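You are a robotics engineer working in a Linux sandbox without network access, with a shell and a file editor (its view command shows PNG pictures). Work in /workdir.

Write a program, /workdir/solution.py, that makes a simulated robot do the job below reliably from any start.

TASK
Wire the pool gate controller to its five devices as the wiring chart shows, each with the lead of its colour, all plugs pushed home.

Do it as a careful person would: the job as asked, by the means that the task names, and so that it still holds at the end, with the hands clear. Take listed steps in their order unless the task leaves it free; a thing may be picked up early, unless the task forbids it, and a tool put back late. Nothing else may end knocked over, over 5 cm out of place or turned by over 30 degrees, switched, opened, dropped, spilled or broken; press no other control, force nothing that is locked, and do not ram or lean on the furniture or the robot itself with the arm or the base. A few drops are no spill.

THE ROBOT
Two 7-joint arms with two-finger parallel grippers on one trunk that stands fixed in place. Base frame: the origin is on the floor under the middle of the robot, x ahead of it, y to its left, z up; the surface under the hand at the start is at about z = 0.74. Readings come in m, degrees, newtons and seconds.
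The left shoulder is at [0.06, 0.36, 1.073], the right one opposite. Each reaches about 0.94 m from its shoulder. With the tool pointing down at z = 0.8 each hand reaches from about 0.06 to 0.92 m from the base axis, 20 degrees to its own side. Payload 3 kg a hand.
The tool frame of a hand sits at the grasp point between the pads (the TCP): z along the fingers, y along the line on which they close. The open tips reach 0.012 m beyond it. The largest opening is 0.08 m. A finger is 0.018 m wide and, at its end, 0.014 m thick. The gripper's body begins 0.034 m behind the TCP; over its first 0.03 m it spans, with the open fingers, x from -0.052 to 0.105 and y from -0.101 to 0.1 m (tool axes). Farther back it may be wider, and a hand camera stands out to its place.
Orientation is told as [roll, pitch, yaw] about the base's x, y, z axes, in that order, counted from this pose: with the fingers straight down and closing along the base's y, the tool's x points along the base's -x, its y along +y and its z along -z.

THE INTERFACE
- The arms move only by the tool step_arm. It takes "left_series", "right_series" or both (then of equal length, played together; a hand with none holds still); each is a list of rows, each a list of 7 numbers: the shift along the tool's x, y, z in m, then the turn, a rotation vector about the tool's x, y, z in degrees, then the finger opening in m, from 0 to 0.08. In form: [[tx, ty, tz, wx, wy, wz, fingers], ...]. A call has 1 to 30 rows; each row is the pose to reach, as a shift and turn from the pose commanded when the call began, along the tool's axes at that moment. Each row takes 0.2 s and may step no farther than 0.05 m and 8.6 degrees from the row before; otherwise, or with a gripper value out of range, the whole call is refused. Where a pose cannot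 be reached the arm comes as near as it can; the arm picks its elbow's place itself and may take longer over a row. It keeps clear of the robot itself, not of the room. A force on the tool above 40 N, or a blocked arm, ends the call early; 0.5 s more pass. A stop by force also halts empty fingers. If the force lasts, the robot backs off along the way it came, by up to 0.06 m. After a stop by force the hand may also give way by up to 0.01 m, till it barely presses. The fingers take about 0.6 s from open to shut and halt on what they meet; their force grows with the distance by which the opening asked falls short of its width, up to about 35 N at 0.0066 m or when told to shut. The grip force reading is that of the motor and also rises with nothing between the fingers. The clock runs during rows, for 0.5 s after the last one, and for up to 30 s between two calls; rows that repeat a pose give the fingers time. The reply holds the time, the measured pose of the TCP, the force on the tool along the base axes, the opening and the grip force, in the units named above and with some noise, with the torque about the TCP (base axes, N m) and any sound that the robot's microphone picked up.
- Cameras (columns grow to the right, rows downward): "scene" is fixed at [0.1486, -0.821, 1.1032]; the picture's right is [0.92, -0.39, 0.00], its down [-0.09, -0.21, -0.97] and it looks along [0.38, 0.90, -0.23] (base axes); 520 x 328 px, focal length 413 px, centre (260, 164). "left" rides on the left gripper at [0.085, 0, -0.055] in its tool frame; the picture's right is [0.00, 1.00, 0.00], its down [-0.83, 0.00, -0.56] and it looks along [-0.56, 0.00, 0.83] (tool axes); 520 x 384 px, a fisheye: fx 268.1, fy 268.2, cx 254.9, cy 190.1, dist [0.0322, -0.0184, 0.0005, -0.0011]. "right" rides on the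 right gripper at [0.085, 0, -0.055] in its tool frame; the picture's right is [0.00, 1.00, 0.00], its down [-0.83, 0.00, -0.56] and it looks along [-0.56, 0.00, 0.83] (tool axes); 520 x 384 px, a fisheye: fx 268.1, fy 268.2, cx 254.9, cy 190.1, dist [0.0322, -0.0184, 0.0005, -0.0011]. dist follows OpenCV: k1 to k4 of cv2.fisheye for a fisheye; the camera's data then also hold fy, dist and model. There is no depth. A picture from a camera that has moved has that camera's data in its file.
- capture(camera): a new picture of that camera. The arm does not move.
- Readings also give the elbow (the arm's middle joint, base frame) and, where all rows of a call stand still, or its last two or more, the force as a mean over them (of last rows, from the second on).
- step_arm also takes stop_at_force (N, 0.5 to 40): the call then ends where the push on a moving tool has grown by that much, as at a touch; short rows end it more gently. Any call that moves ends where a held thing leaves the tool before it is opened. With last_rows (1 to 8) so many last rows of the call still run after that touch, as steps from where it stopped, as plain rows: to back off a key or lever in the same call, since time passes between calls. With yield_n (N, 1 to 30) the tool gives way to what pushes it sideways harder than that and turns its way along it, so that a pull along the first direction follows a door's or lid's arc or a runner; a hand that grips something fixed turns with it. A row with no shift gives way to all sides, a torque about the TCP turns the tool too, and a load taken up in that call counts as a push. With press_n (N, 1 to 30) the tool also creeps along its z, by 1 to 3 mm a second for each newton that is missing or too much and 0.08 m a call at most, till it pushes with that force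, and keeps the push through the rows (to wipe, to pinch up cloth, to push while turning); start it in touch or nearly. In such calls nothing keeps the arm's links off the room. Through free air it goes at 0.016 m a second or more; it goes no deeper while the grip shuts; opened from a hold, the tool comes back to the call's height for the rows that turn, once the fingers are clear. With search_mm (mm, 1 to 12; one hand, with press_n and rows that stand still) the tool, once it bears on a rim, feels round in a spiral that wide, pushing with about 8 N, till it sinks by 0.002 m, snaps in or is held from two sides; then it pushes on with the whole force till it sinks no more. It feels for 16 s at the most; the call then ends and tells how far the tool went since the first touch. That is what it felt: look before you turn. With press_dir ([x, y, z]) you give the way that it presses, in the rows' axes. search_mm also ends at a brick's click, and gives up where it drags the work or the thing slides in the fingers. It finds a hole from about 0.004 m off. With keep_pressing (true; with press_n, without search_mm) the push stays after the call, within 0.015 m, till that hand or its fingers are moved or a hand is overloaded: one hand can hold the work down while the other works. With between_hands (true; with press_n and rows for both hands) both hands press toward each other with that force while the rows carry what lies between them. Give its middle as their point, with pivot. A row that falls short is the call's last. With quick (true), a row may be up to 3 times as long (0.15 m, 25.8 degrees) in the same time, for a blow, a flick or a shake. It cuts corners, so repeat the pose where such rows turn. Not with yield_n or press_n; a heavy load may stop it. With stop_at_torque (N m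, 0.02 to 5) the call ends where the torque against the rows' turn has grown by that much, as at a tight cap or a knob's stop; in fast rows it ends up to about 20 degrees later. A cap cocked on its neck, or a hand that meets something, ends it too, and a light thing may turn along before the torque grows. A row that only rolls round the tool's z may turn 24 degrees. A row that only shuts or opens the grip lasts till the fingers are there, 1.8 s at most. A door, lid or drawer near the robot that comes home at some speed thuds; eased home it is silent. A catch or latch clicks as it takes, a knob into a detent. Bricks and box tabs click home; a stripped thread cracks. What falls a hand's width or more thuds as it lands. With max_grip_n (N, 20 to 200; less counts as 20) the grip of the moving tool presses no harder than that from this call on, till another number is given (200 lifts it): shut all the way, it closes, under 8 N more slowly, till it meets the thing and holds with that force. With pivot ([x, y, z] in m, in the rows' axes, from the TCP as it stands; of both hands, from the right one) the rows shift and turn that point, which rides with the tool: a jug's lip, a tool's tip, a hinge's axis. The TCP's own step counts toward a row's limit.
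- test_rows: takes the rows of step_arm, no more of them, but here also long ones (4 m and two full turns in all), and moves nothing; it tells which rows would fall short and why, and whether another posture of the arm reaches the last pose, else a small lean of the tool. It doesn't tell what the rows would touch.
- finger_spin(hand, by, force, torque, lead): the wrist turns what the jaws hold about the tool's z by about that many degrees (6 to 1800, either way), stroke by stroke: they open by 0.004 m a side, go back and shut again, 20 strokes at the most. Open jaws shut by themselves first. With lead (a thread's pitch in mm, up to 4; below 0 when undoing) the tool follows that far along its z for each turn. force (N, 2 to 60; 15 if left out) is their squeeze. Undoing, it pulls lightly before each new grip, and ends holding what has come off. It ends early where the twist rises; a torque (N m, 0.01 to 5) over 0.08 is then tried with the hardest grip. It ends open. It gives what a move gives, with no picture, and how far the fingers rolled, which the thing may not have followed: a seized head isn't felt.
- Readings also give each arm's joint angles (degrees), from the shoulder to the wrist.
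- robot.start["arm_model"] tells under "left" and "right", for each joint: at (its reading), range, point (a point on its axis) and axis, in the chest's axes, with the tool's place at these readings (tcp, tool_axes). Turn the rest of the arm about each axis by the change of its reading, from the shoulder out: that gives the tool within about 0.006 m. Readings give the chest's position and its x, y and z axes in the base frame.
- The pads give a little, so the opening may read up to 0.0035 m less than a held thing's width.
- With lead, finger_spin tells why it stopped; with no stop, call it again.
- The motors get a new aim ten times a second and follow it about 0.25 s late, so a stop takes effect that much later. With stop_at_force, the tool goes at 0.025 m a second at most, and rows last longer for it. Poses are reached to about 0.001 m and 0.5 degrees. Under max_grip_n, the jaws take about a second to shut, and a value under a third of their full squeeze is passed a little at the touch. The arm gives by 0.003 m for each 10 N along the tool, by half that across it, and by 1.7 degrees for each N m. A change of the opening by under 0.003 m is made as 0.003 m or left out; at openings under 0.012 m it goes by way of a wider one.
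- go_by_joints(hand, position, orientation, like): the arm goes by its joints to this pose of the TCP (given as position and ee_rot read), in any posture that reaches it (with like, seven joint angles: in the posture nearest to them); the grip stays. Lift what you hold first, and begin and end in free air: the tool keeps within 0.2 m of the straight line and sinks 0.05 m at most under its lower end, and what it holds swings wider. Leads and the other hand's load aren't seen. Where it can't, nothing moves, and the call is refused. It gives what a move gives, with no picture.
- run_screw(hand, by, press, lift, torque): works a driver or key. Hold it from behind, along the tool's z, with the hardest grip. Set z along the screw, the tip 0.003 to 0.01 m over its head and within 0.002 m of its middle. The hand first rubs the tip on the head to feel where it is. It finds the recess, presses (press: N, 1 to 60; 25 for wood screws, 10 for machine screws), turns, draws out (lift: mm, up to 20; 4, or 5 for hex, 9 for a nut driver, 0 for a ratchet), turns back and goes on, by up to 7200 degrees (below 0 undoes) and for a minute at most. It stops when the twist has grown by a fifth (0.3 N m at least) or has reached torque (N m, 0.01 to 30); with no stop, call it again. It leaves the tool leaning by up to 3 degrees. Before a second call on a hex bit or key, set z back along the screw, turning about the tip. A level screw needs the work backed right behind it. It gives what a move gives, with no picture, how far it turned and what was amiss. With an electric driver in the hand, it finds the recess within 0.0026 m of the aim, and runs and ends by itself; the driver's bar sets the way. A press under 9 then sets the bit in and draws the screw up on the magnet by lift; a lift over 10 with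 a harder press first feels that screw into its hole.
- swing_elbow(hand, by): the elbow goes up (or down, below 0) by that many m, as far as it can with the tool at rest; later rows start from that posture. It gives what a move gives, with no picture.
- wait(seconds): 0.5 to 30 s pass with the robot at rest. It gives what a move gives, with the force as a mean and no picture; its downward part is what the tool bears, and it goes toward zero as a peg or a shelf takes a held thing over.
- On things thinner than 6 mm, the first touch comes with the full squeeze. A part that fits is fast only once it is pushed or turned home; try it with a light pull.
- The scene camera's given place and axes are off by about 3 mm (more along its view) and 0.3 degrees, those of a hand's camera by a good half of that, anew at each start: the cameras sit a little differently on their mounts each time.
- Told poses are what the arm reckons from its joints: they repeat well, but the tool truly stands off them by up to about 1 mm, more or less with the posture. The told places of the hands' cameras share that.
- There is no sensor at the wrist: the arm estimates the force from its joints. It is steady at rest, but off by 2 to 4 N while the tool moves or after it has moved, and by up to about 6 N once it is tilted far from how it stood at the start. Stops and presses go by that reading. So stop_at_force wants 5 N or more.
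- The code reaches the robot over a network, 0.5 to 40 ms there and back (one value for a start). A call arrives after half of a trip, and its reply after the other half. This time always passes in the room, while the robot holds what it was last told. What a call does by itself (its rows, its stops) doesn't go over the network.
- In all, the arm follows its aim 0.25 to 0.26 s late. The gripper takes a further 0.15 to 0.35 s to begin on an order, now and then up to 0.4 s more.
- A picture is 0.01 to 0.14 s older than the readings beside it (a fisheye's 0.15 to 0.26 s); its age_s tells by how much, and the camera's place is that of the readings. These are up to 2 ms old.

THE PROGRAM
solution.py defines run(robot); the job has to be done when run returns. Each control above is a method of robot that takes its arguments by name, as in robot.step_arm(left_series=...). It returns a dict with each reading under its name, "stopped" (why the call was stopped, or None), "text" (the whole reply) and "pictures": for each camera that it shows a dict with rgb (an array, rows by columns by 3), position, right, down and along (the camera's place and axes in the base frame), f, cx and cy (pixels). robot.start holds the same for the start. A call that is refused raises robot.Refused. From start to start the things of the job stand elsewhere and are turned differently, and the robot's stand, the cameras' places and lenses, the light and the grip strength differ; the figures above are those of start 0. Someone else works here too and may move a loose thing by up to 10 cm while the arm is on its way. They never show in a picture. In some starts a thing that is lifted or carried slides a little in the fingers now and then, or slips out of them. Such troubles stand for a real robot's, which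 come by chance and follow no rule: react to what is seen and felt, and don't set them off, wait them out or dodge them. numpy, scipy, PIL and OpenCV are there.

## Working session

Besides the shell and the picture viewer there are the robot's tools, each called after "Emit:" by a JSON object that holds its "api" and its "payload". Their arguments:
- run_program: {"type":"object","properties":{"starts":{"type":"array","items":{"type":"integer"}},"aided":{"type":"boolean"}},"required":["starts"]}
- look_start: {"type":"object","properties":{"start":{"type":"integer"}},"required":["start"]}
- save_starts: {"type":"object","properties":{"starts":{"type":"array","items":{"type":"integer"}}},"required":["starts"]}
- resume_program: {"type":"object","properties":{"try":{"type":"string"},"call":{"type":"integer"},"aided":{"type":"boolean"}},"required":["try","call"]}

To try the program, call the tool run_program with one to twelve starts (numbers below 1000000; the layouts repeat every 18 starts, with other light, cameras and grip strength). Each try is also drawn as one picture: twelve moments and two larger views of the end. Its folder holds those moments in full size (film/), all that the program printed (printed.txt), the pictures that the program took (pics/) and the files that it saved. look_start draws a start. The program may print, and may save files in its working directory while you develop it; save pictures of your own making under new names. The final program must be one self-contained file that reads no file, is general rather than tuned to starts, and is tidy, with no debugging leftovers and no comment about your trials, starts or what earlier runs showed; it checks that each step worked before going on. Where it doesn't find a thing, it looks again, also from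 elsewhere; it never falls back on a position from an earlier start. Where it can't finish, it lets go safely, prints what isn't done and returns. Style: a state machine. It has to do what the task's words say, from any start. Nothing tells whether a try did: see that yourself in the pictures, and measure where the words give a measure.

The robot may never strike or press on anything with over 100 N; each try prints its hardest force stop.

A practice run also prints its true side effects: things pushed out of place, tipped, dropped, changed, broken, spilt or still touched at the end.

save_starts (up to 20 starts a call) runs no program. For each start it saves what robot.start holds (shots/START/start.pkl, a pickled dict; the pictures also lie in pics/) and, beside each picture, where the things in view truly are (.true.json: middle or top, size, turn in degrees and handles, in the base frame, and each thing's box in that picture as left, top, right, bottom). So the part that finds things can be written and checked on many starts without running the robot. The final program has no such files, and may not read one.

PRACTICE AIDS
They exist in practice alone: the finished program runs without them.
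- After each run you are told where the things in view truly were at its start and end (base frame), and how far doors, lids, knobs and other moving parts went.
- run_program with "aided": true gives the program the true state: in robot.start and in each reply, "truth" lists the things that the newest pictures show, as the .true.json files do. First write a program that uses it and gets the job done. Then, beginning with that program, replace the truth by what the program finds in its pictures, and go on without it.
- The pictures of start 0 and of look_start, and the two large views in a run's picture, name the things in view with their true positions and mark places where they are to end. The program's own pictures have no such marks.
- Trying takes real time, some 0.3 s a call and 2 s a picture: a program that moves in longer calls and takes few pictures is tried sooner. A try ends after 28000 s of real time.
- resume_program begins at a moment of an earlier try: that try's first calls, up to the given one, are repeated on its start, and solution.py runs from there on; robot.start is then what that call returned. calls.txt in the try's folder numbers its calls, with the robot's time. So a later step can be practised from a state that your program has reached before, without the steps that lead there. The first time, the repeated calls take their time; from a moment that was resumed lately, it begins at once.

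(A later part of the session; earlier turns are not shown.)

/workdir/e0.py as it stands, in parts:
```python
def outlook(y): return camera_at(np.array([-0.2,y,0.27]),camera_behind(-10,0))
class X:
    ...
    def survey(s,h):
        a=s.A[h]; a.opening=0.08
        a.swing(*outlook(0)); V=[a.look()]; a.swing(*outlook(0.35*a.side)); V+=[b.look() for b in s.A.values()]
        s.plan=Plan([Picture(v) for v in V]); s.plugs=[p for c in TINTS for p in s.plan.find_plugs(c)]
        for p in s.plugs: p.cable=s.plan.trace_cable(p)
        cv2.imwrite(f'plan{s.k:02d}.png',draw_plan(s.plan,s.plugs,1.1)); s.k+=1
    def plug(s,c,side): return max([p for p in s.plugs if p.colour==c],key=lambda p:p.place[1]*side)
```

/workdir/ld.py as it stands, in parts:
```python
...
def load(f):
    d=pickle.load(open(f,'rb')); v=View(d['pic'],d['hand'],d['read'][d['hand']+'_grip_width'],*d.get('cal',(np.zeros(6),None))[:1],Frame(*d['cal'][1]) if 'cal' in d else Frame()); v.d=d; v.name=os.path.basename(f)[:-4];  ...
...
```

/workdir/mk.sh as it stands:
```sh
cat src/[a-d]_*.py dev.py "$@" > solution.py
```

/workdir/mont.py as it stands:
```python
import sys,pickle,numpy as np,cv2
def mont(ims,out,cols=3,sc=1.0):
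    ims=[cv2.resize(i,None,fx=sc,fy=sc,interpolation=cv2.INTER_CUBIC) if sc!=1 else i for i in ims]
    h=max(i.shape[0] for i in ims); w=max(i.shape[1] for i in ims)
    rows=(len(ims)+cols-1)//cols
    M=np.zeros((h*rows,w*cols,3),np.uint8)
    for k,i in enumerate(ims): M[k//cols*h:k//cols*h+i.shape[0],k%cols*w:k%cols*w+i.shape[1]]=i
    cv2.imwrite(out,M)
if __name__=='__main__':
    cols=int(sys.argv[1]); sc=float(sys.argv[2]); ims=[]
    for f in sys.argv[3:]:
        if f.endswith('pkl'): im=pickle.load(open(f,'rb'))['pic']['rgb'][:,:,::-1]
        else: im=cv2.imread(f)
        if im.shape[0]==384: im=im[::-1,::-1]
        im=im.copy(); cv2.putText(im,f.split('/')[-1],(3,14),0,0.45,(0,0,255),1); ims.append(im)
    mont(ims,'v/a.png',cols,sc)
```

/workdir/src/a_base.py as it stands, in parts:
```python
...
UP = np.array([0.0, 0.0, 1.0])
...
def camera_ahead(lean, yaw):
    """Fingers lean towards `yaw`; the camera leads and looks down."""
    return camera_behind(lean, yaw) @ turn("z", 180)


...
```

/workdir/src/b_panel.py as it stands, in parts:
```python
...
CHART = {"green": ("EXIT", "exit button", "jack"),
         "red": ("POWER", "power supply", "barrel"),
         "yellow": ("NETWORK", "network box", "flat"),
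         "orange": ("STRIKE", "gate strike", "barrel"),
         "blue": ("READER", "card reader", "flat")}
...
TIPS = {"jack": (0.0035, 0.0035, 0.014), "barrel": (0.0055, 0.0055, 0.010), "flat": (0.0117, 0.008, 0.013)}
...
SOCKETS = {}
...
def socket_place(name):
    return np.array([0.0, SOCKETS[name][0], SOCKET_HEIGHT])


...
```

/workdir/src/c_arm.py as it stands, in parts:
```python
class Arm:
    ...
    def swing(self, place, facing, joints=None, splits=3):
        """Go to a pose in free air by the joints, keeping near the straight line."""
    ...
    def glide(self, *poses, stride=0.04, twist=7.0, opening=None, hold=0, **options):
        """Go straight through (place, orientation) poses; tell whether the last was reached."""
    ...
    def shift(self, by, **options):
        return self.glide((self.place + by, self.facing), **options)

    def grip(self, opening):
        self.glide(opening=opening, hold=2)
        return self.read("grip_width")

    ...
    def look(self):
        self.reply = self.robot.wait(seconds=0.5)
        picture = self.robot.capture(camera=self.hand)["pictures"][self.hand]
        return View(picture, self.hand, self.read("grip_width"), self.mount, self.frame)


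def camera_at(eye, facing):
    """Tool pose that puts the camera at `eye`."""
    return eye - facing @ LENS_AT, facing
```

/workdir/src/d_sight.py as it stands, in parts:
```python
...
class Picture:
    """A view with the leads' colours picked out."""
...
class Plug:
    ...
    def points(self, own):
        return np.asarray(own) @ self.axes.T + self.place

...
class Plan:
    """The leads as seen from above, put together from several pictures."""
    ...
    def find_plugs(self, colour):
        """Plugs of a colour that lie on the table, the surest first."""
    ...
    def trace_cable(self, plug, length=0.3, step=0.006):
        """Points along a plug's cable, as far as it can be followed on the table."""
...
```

Emit:
{"api": "run_program", "payload": {"starts": [0,1,3], "aided": true}}

```text
start 0: the program ran to its end; ended at 147 s after 103 calls; force stops 0; side effects: none; picture: runs/015_start0/film.png
truly, at the start (base frame, m): blue gate lead middle [0.571, 0.082, 0.743]; blue plug middle [0.593, 0.368, 0.747], turned -5.0 degrees; blue plug middle [0.548, -0.204, 0.748], turned 178.0 degrees; red gate lead middle [0.504, 0.004, 0.744]; red plug middle [0.542, 0.286, 0.747], turned -7.0 degrees; red plug middle [0.486, -0.281, 0.747], turned 170.0 degrees; green gate lead middle [0.377, 0.016, 0.743]; green plug middle [0.356, 0.304, 0.747], turned 4.0 degrees; green plug middle [0.399, -0.271, 0.747], turned -176.0 degrees; orange gate lead middle [0.53, 0.013, 0.743]; orange plug middle [0.455, 0.285, 0.747], turned 24.0 degrees; orange plug middle [0.567, -0.269, 0.747], turned -174.0 degrees; yellow gate lead middle [0.529, 0.202, 0.744]; yellow plug middle [0.464, 0.479, 0.747], turned 16.0 degrees; yellow plug middle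 [0.587, -0.074, 0.747], turned 178.0 degrees
truly, at the end (base frame, m): blue gate lead middle [0.431, 0.089, 0.743]; blue plug middle [0.506, 0.325, 0.747], turned -59.0 degrees; blue plug middle [0.429, -0.177, 0.747], turned -156.0 degrees; red gate lead middle [0.403, 0.003, 0.744]; red plug middle [0.425, 0.284, 0.747], turned -15.0 degrees; red plug middle [0.479, -0.26, 0.747], turned -144.0 degrees; green gate lead middle [0.376, 0.016, 0.743]; green plug middle [0.356, 0.304, 0.747], turned 4.0 degrees; green plug middle [0.399, -0.271, 0.747], turned -176.0 degrees; orange gate lead middle [0.413, 0.008, 0.743]; orange plug middle [0.398, 0.285, 0.747], turned -7.0 degrees; orange plug middle [0.527, -0.22, 0.747], turned -119.0 degrees; yellow gate lead middle [0.443, 0.202, 0.744]; yellow plug middle [0.465, 0.473, 0.747], turned -14.0 degrees; yellow plug middle [0.562, -0.035, 0.747], turned -134.0 degrees
[0.6046 0.0489 0.7399] -0.08 28
touch [-0.00249777  0.15126546  0.01435498] stopped in row 4 (left hand): the force on the tool changed by as much as was asked; the commanded pose now lies on the row's line, as far along as the tool got [-0.6, -1.3, -0.9]
touch [-0.00216962 -0.15133438  0.01495498] stopped in row 4 (right hand): the force on the tool changed by as much as was asked; the commanded pose now lies on the row's line, as far along as the tool got [0.5, 1.4, 2.3]

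start 1: the program ran to its end; ended at 142 s after 102 calls; force stops 0; side effects: none; picture: runs/015_start1/film.png
truly, at the start (base frame, m): blue gate lead middle [0.608, 0.047, 0.743]; blue plug middle [0.603, 0.333, 0.747], turned 0.0 degrees; blue plug middle [0.608, -0.237, 0.747], turned -176.0 degrees; red gate lead middle [0.73, -0.016, 0.743]; red plug middle [0.726, 0.27, 0.747], turned 1.0 degrees; red plug middle [0.734, -0.301, 0.747], turned -179.0 degrees; green gate lead middle [0.616, -0.082, 0.744]; green plug middle [0.547, 0.189, 0.747], turned 6.0 degrees; green plug middle [0.649, -0.362, 0.747], turned -177.0 degrees; orange gate lead middle [0.659, 0.039, 0.743]; orange plug middle [0.67, 0.325, 0.747], turned -3.0 degrees; orange plug middle [0.649, -0.246, 0.747], turned 178.0 degrees; yellow gate lead middle [0.639, 0.129, 0.744]; yellow plug middle [0.671, 0.414, 0.747], turned -13.0 degrees; yellow plug middle [0.573, -0.148, 0.747], turned 157.0 degrees
truly, at the end (base frame, m): blue gate lead middle [0.546, 0.042, 0.743]; blue plug middle [0.598, 0.32, 0.747], turned -27.0 degrees; blue plug middle [0.559, -0.243, 0.747], turned -167.0 degrees; red gate lead middle [0.568, 0.0, 0.743]; red plug middle [0.624, 0.261, 0.747], turned -41.0 degrees; red plug middle [0.639, -0.243, 0.747], turned -124.0 degrees; green gate lead middle [0.552, -0.085, 0.744]; green plug middle [0.531, 0.199, 0.747], turned 0.0 degrees; green plug middle [0.647, -0.348, 0.747], turned -148.0 degrees; orange gate lead middle [0.559, 0.04, 0.744]; orange plug middle [0.645, 0.294, 0.747], turned -50.0 degrees; orange plug middle [0.582, -0.238, 0.748], turned -153.0 degrees; yellow gate lead middle [0.561, 0.126, 0.744]; yellow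 plug middle [0.661, 0.39, 0.747], turned -33.0 degrees; yellow plug middle [0.53, -0.157, 0.747], turned -178.0 degrees
[7.532e-01 4.000e-04 7.398e-01] 0.02 28
touch [-0.00180491  0.15251865  0.01539857] stopped in row 4 (left hand): the force on the tool changed by as much as was asked; the commanded pose now lies on the row's line, as far along as the tool got [1.7, 0.4, 4.6]
touch [-0.00239604 -0.15198118  0.01489857] stopped in row 4 (right hand): the force on the tool changed by as much as was asked; the commanded pose now lies on the row's line, as far along as the tool got [1.1, 0.1, 1.4]

start 3: the program ran to its end; ended at 141 s after 104 calls; force stops 0; side effects: none; picture: runs/015_start3/film.png
truly, at the start (base frame, m): blue gate lead middle [0.725, 0.032, 0.744]; blue plug middle [0.716, 0.318, 0.747], turned 3.0 degrees; blue plug middle [0.717, -0.252, 0.747], turned -173.0 degrees; red gate lead middle [0.665, -0.056, 0.744]; red plug middle [0.695, 0.228, 0.748], turned -5.0 degrees; red plug middle [0.636, -0.34, 0.747], turned 174.0 degrees; green gate lead middle [0.546, -0.088, 0.743]; green plug middle [0.518, 0.199, 0.747], turned 6.0 degrees; green plug middle [0.577, -0.374, 0.747], turned -174.0 degrees; orange gate lead middle [0.719, 0.104, 0.745]; orange plug middle [0.696, 0.387, 0.747], turned 3.0 degrees; orange plug middle [0.734, -0.18, 0.747], turned -179.0 degrees; yellow gate lead middle [0.679, 0.217, 0.743]; yellow plug middle [0.629, 0.5, 0.747], turned 10.0 degrees; yellow plug middle [0.743, -0.061, 0.75], turned -166.0 degrees
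truly, at the end (base frame, m): blue gate lead middle [0.577, 0.042, 0.744]; blue plug middle [0.611, 0.304, 0.747], turned -38.0 degrees; blue plug middle [0.582, -0.221, 0.747], turned -150.0 degrees; red gate lead middle [0.553, -0.054, 0.743]; red plug middle [0.539, 0.23, 0.748], turned 7.0 degrees; red plug middle [0.632, -0.319, 0.747], turned -149.0 degrees; green gate lead middle [0.538, -0.089, 0.743]; green plug middle [0.518, 0.199, 0.747], turned 6.0 degrees; green plug middle [0.577, -0.374, 0.747], turned -174.0 degrees; orange gate lead middle [0.574, 0.131, 0.744]; orange plug middle [0.659, 0.358, 0.747], turned -70.0 degrees; orange plug middle [0.56, -0.149, 0.747], turned 180.0 degrees; yellow gate lead middle [0.57, 0.211, 0.743]; yellow plug middle [0.624, 0.478, 0.747], turned -26.0 degrees; yellow plug middle [0.673, -0.029, 0.748], turned -120.0 degrees
[0.7544 0.0505 0.7401] -0.01 28
touch [-0.00260146  0.15174261  0.01530859] stopped in row 4 (left hand): the force on the tool changed by as much as was asked; the commanded pose now lies on the row's line, as far along as the tool got [-0.4, 0.2, 0.0]
touch [-0.00234876 -0.15165736  0.01440859] stopped in row 4 (right hand): the force on the tool changed by as much as was asked; the commanded pose now lies on the row's line, as far along as the tool got [0.5, 0.0, 0.6]
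```

```bash
cd /workdir; python mont.py 3 0.8 $(for k in 00 01 02 03 04; do for s in 0 1 3; do echo runs/015_start$s/plan$k.png; done; done)
```

```text
(no output)
```

View /workdir/v/a.png

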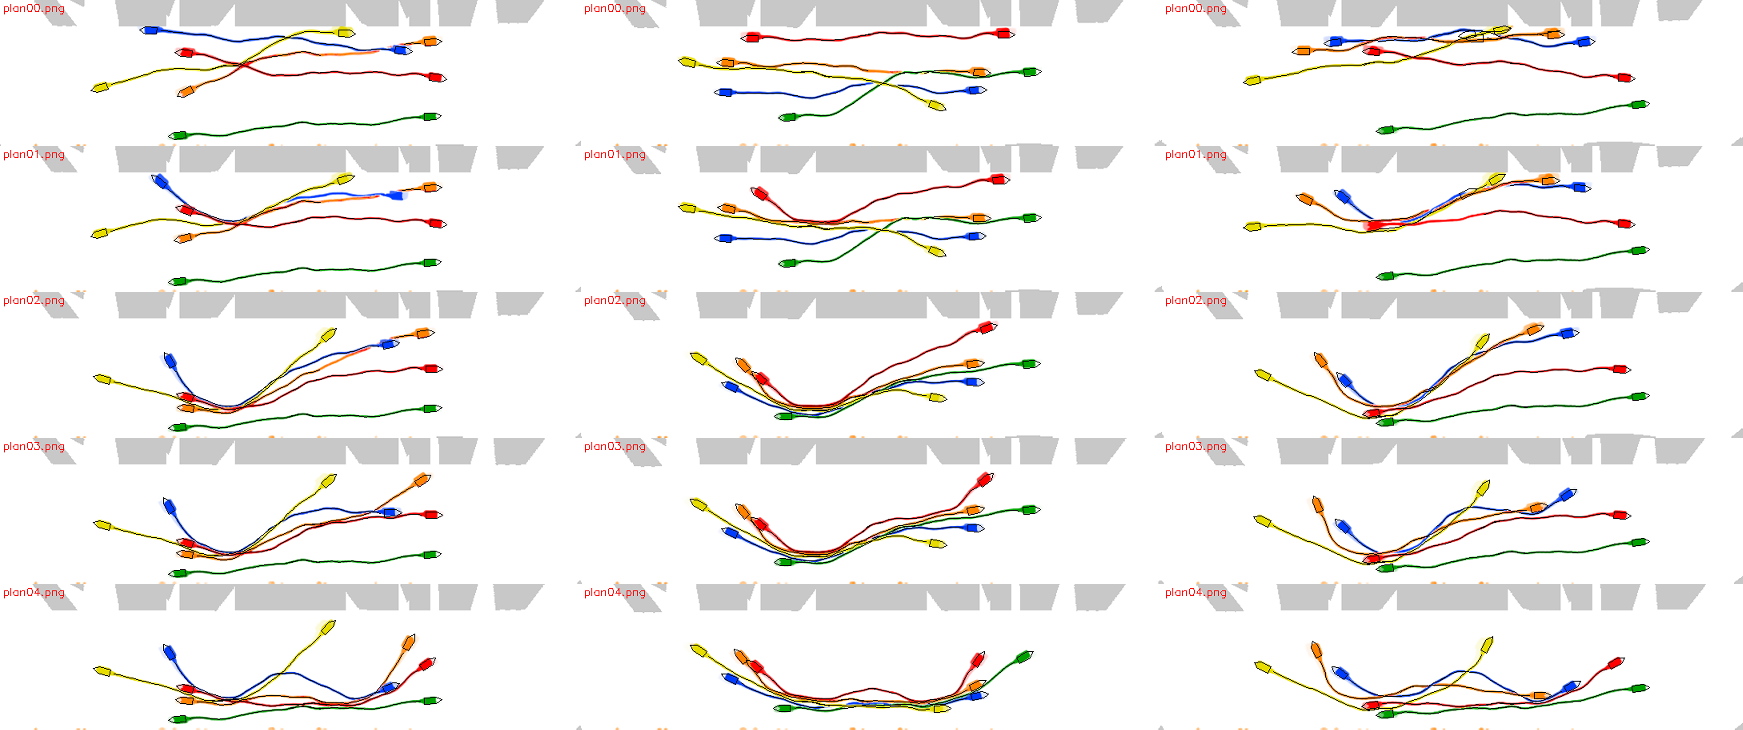

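```bash
cd /workdir; cat >> e0.py <<'E'
    def close_look(s,a,p,z=0.12):
        f=camera_ahead(35,p.yaw); a.swing(*camera_at(p.place+z*UP,f)); a.grip(0.08)
        return s.refind(a,p)
    def refind(s,a,p):
        pic=Picture(a.look()); pl=Plan([pic]); q=min(pl.find_plugs(p.colour),key=lambda q:np.linalg.norm(q.place-p.place)); q.cable=pl.trace_cable(q)
        return q
    def pick(s,a,p,up=0.009,lean=35):
        f=camera_ahead(lean,p.yaw); t=p.points([-0.008,0,0]); t[2]=0.0075+up
        a.glide((t+0.03*UP,f),opening=0.028); a.glide((t,f),stride=0.015); w=a.grip(0); a.shift(0.06*UP,stride=0.02); print('pick',w)
    def insert(s,a,name,up=0.009,lean=35,F=20):
        f=camera_ahead(lean,0); L=TIPS[CHART[SOCKETS[name][1]][2]][2]; t=socket_place(name)+[-0.021-L,0,up]
        a.glide((np.array([-0.09,a.place[1],0.09]),f),(t+[-0.04,0,0.03],f),(t+[-0.02,0,0],f),stride=0.03); a.look(); a.glide((t+[-0.004,0,0],f),stride=0.01)
        a.glide(hold=5,press_n=F,search_mm=6,press_dir=(np.array([1.,0,0])@f).tolist())
        print('insert',name,((a.place-t)*1000).round(1),[l for l in a.reply['text'].split('\n') if 'heard' in l or 'touch' in l])
        a.grip(0.025); a.shift([-0.05,0,0.05]); a.look(); a.shift([-0.04,0,0.06])
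E
cat > e3.py <<'E'
def run(robot):
    x=X(robot); x.survey('left'); a=x.A['left']
    p=x.plug('yellow',1)
    for slope in (0.35,0.7):
        p=x.close_look(a,p); f=camera_ahead(35,p.yaw); side=p.axes[:,1]
        t=p.points([-0.006,0,0])+side*(0.04-0.0075-0.004); t[2]=0.0162
        a.glide((t+0.03*UP,f),(t,f),stride=0.02); a.glide((t+side*0.004,f),(t+side*0.034+UP*0.03*slope,f),stride=0.004); a.shift(0.04*UP)
    p=x.close_look(a,p)
    f=camera_ahead(35,p.yaw); side=p.axes[:,1]
    t=p.points([0,0,0])-side*0.005; t[2]=0.0295; a.grip(0)
    a.glide((t+0.02*UP,f),(t,f),stride=0.02); a.glide((t+side*0.022,f),stride=0.003); a.shift(0.04*UP)
    p=x.close_look(a,p)
    a.swing(*outlook(0.35)); a=x.A['right']
    p=x.close_look(a,x.plug('orange',-1)); x.pick(a,p,0.0135); x.insert(a,'gate strike',0.0135)
    p=x.close_look(a,x.plug('green',-1)); x.pick(a,p,0.0135); x.insert(a,'exit button',0.0135)
    x.survey('right'); a=x.A['left']
    p=x.plug('red',1); c=p.cable[5]; f=camera_ahead(35,35); t=np.r_[c[:2],0.0158]
    a.swing(t+0.12*UP+[-0.03,0,0],f); a.glide((t+0.04*UP,f),opening=0.03); a.look(); a.glide((t,f),stride=0.015); print('pinch',p.place,c,a.grip(0)); a.look()
    a.shift(0.02*UP); a.glide((a.place+[-0.09,0,0],camera_ahead(35,60))); a.look(); a.shift(-0.02*UP); a.grip(0.025); a.shift(0.1*UP)
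    x.survey('left')
E
sh mk.sh e0.py e3.py
```

```text
(no output)
```

Emit:
{"api": "run_program", "payload": {"starts": [2], "aided": true}}

```text
start 2: the program ran to its end; ended at 165 s after 133 calls; force stops 0; side effects: none; picture: runs/016_start2/film.png
truly, at the start (base frame, m): blue gate lead middle [0.681, 0.042, 0.743]; blue plug middle [0.679, 0.33, 0.747], turned 0.0 degrees; blue plug middle [0.682, -0.245, 0.747], turned -180.0 degrees; red gate lead middle [0.639, -0.074, 0.743]; red plug middle [0.63, 0.212, 0.747], turned 2.0 degrees; red plug middle [0.649, -0.36, 0.747], turned -178.0 degrees; green gate lead middle [0.491, -0.079, 0.743]; green plug middle [0.467, 0.208, 0.747], turned 5.0 degrees; green plug middle [0.516, -0.366, 0.747], turned -175.0 degrees; orange gate lead middle [0.579, -0.032, 0.743]; orange plug middle [0.586, 0.254, 0.747], turned -1.0 degrees; orange plug middle [0.572, -0.318, 0.747], turned 179.0 degrees; yellow gate lead middle [0.511, 0.088, 0.743]; yellow plug middle [0.528, 0.375, 0.747], turned -4.0 degrees; yellow plug middle [0.479, -0.197, 0.748], turned 169.0 degrees
truly, at the end (base frame, m): blue gate lead middle [0.682, 0.042, 0.743]; blue plug middle [0.679, 0.33, 0.747], turned 2.0 degrees; blue plug middle [0.682, -0.245, 0.747], turned -180.0 degrees; red gate lead middle [0.59, -0.063, 0.745]; red plug middle [0.568, 0.206, 0.749], turned -22.0 degrees; red plug middle [0.649, -0.338, 0.747], turned -177.0 degrees; green gate lead middle [0.522, -0.111, 0.752]; green plug middle [0.472, 0.146, 0.747], turned 5.0 degrees; green plug middle [0.693, -0.21, 0.79], turned -90.0 degrees; orange gate lead middle [0.57, -0.088, 0.752]; orange plug middle [0.546,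 0.191, 0.748], turned 8.0 degrees; orange plug middle [0.691, -0.295, 0.79], turned -90.0 degrees; yellow gate lead middle [0.502, 0.088, 0.743]; yellow plug middle [0.469, 0.37, 0.747], turned 15.0 degrees; yellow plug middle [0.479, -0.197, 0.748], turned 171.0 degrees
[ 7.041e-01 -6.000e-04  7.398e-01] 0.06 28
pick 0.0142
insert gate strike [11.   0.8  0.3] ['the right tool went since the first touch: [0.0076, 0.0, 0.0006]', 'heard: snap']
pick 0.0141
insert exit button [15.6  0.9  1. ] ['the right tool went since the first touch: [0.0102, 0.0, 0.001]', 'heard: snap']
pinch [-0.07402911  0.21098015  0.00744852] [-0.07174046  0.15865574  0.0022    ] 0.0021
```

```bash
cd /workdir; cat > crop.py <<'E'
import sys,pickle,cv2,glob
from mont import mont
r=sys.argv[1]; r0,r1,c0,c1=eval(sys.argv[2]); cols=int(sys.argv[3]); sc=float(sys.argv[4]); ims=[]
for n in sys.argv[5:]:
    im=pickle.load(open(f'{r}/{int(n):03d}.pkl','rb'))['pic']['rgb'][r0:r1,c0:c1,::-1].copy(); cv2.putText(im,n,(2,12),0,0.4,(0,0,255)); ims.append(im)
mont(ims,'v/a.png',cols,sc)
E
grep -n capture runs/016_start2/log.txt | cut -d' ' -f1,3 | cut -d: -f2 | tr '\n' ';'; sed -n '30,62p' runs/016_start2/log.txt | cut -c1-130
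```

```text
4 left;6 right;13 left;16 left;19 left;23 right;26 right;29 right;33 left;36 left;38 right;42 left;49 left;56 left;64 left;69 right;76 right;82 right;87 right;94 right;100 right;105 right;108 left;110 right;114 left;118 left;122 left;128 left;131 left;133 right;42 capture left 0.9s
43 t=54 step left [0.4986, 0.3679, 0.7559] [-0.1, 35.0, -93.9] F [-1.0, -0.4, -0.3] w 0.08 [-47, 43, 52, 136, -88, 67, -20]   0.8s
44 t=56 step left [0.4653, 0.3705, 0.7667] [-0.1, 34.9, -93.8] F [-0.7, -1.1, -0.6] w 0.08 [-50, 38, 54, 142, -88, 65, -18]   2.4s
45 t=57 step left [0.4643, 0.3706, 0.8064] [-0.1, 34.9, -93.9] F [-0.1, -2.3, 0.0] w 0.08 [-56, 32, 62, 145, -82, 64, -22]   1.1s
46 t=58 go_b left [0.5248, 0.3346, 0.7739] [0.0, 35.1, -93.5] F [-1.1, -0.9, 0.5] w 0.08 [-43, 44, 54, 131, -84, 71, -21]   0.5s
47 t=59 step left [0.5252, 0.334, 0.7735] [0.1, 35.0, -93.5] F [-0.9, 0.5, -0.7] w 0.08 [-43, 44, 54, 131, -84, 71, -21]   0.4s
49 capture left 0.8s
50 t=62 step left [0.4682, 0.3625, 0.7563] [0.1, 35.0, -84.0] F [-1.7, -1.8, -0.2] w 0.08 [-47, 42, 53, 138, -82, 69, -12]   0.8s
51 t=65 step left [0.4337, 0.3591, 0.777] [0.1, 34.9, -84.0] F [0.6, 0.5, -1.3] w 0.08 [-52, 36, 58, 145, -80, 67, -11]   2.9s
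52 t=66 step left [0.4341, 0.3595, 0.8167] [0.1, 34.9, -84.1] F [-1.2, -1.3, -1.9] w 0.08 [-58, 30, 67, 148, -73, 66, -16]   0.3s
53 t=67 go_b left [0.5002, 0.333, 0.7737] [-0.3, 35.0, -84.4] F [-2.1, -0.9, -0.1] w 0.08 [-44, 44, 56, 132, -78, 73, -15]   0.5s
54 t=68 step left [0.5002, 0.333, 0.7735] [0.0, 35.0, -84.1] F [-1.5, -0.1, 0.3] w 0.08 [-44, 44, 56, 132, -78, 73, -14]   0.4s
56 capture left 0.9s
57 t=71 step left [0.5002, 0.3329, 0.7735] [0.0, 35.0, -84.1] F [-1.6, -0.2, 0.1] w 0.0 [-44, 44, 56, 132, -78, 73, -14]   0.9s
58 t=72 step left [0.4776, 0.369, 0.77] [0.1, 35.0, -75.8] F [-2.7, -2.1, 3.0] w 0.0 [-49, 42, 55, 135, -76, 72, -11]   0.9s
59 t=75 step left [0.4563, 0.3637, 0.7704] [0.2, 35.0, -75.8] F [0.1, -0.8, -1.8] w 0.0 [-50, 41, 56, 139, -76, 70, -9]   2.1s
60 t=75 step left [0.4565, 0.3637, 0.8103] [0.2, 35.0, -75.8] F [-1.6, -0.4, -0.8] w 0.0 [-55, 35, 63, 141, -71, 70, -13]   0.6s
61 t=76 go_b left [0.4824, 0.3305, 0.7738] [0.1, 35.1, -75.8] F [-0.4, -0.9, 0.0] w 0.0 [-44, 44, 56, 133, -73, 74, -9]   0.5s
62 t=78 step left [0.4823, 0.3307, 0.7738] [0.1, 35.1, -75.8] F [-0.3, -0.1, -0.3] w 0.0799 [-44, 44, 56, 133, -73, 73, -9]   0.6s
64 capture left 1.0s
65 t=81 go_b left [0.5783, 0.3496, 0.941] [0.0, 9.9, 0.1] F [-0.2, 1.5, -2.3] w 0.0799 [-69, 32, 75, 123, -34, 64, 26]   0.8s
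66 t=83 go_b right [0.5723, -0.2808, 0.7729] [0.1, 35.1, 89.0] F [-0.5, 0.7, 0.4] w 0.08 [-32, 51, 53, 118, -78, 77, -21]   1.2s
67 t=84 step right [0.5723, -0.2809, 0.773] [0.0, 35.0, 88.9] F [-0.5, 0.6, 0.3] w 0.08 [-32, 51, 53, 118, -78, 77, -21]   0.4s
69 capture right 1.1s
70 t=86 step right [0.5714, -0.3115, 0.7905] [-0.2, 34.9, 88.4] F [1.3, -1.0, -0.5] w 0.0275 [-37, 47, 54, 121, -77, 75, -23]   0.
71 t=87 step right [0.5718, -0.3108, 0.7607] [-0.1, 35.1, 88.2] F [-0.8, -0.7, 0.7] w 0.0275 [-35, 51, 51, 119, -80, 75, -21]   0.
72 t=89 step right [0.5716, -0.3108, 0.7606] [-0.1, 35.0, 88.3] F [-0.3, -0.8, 0.6] w 0.0142 [-35, 51, 51, 119, -80, 75, -21]   0.
73 t=90 step right [0.5711, -0.3112, 0.8207] [-0.1, 35.0, 88.3] F [-0.5, -1.0, 0.6] w 0.0142 [-39, 44, 57, 122, -74, 76, -25]   1.
74 t=94 step right [0.6537, -0.296, 0.8027] [-0.2, 35.0, 179.8] F [-0.4, -0.3, 0.6] w 0.0142 [-49, 49, 50, 121, -122, 27, -85]   5
76 capture right 0.9s
77 t=96 step right [0.6691, -0.2956, 0.803] [-0.2, 35.0, 179.7] F [-1.2, 0.4, 0.0] w 0.0142 [-48, 51, 50, 118, -120, 27, -88]   1.
78 t=100 step right [0.6844, -0.2948, 0.8036] [0.1, 33.3, -179.8] F [-2.8, -1.2, 1.1] w 0.0141 [-46, 51, 49, 115, -114, 26, -94] s
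79 t=101 step right [0.6852, -0.2949, 0.8028] [0.1, 33.3, -179.8] F [-0.5, -0.3, 0.2] w 0.0251 [-46, 52, 48, 115, -114, 26, -94]  
```

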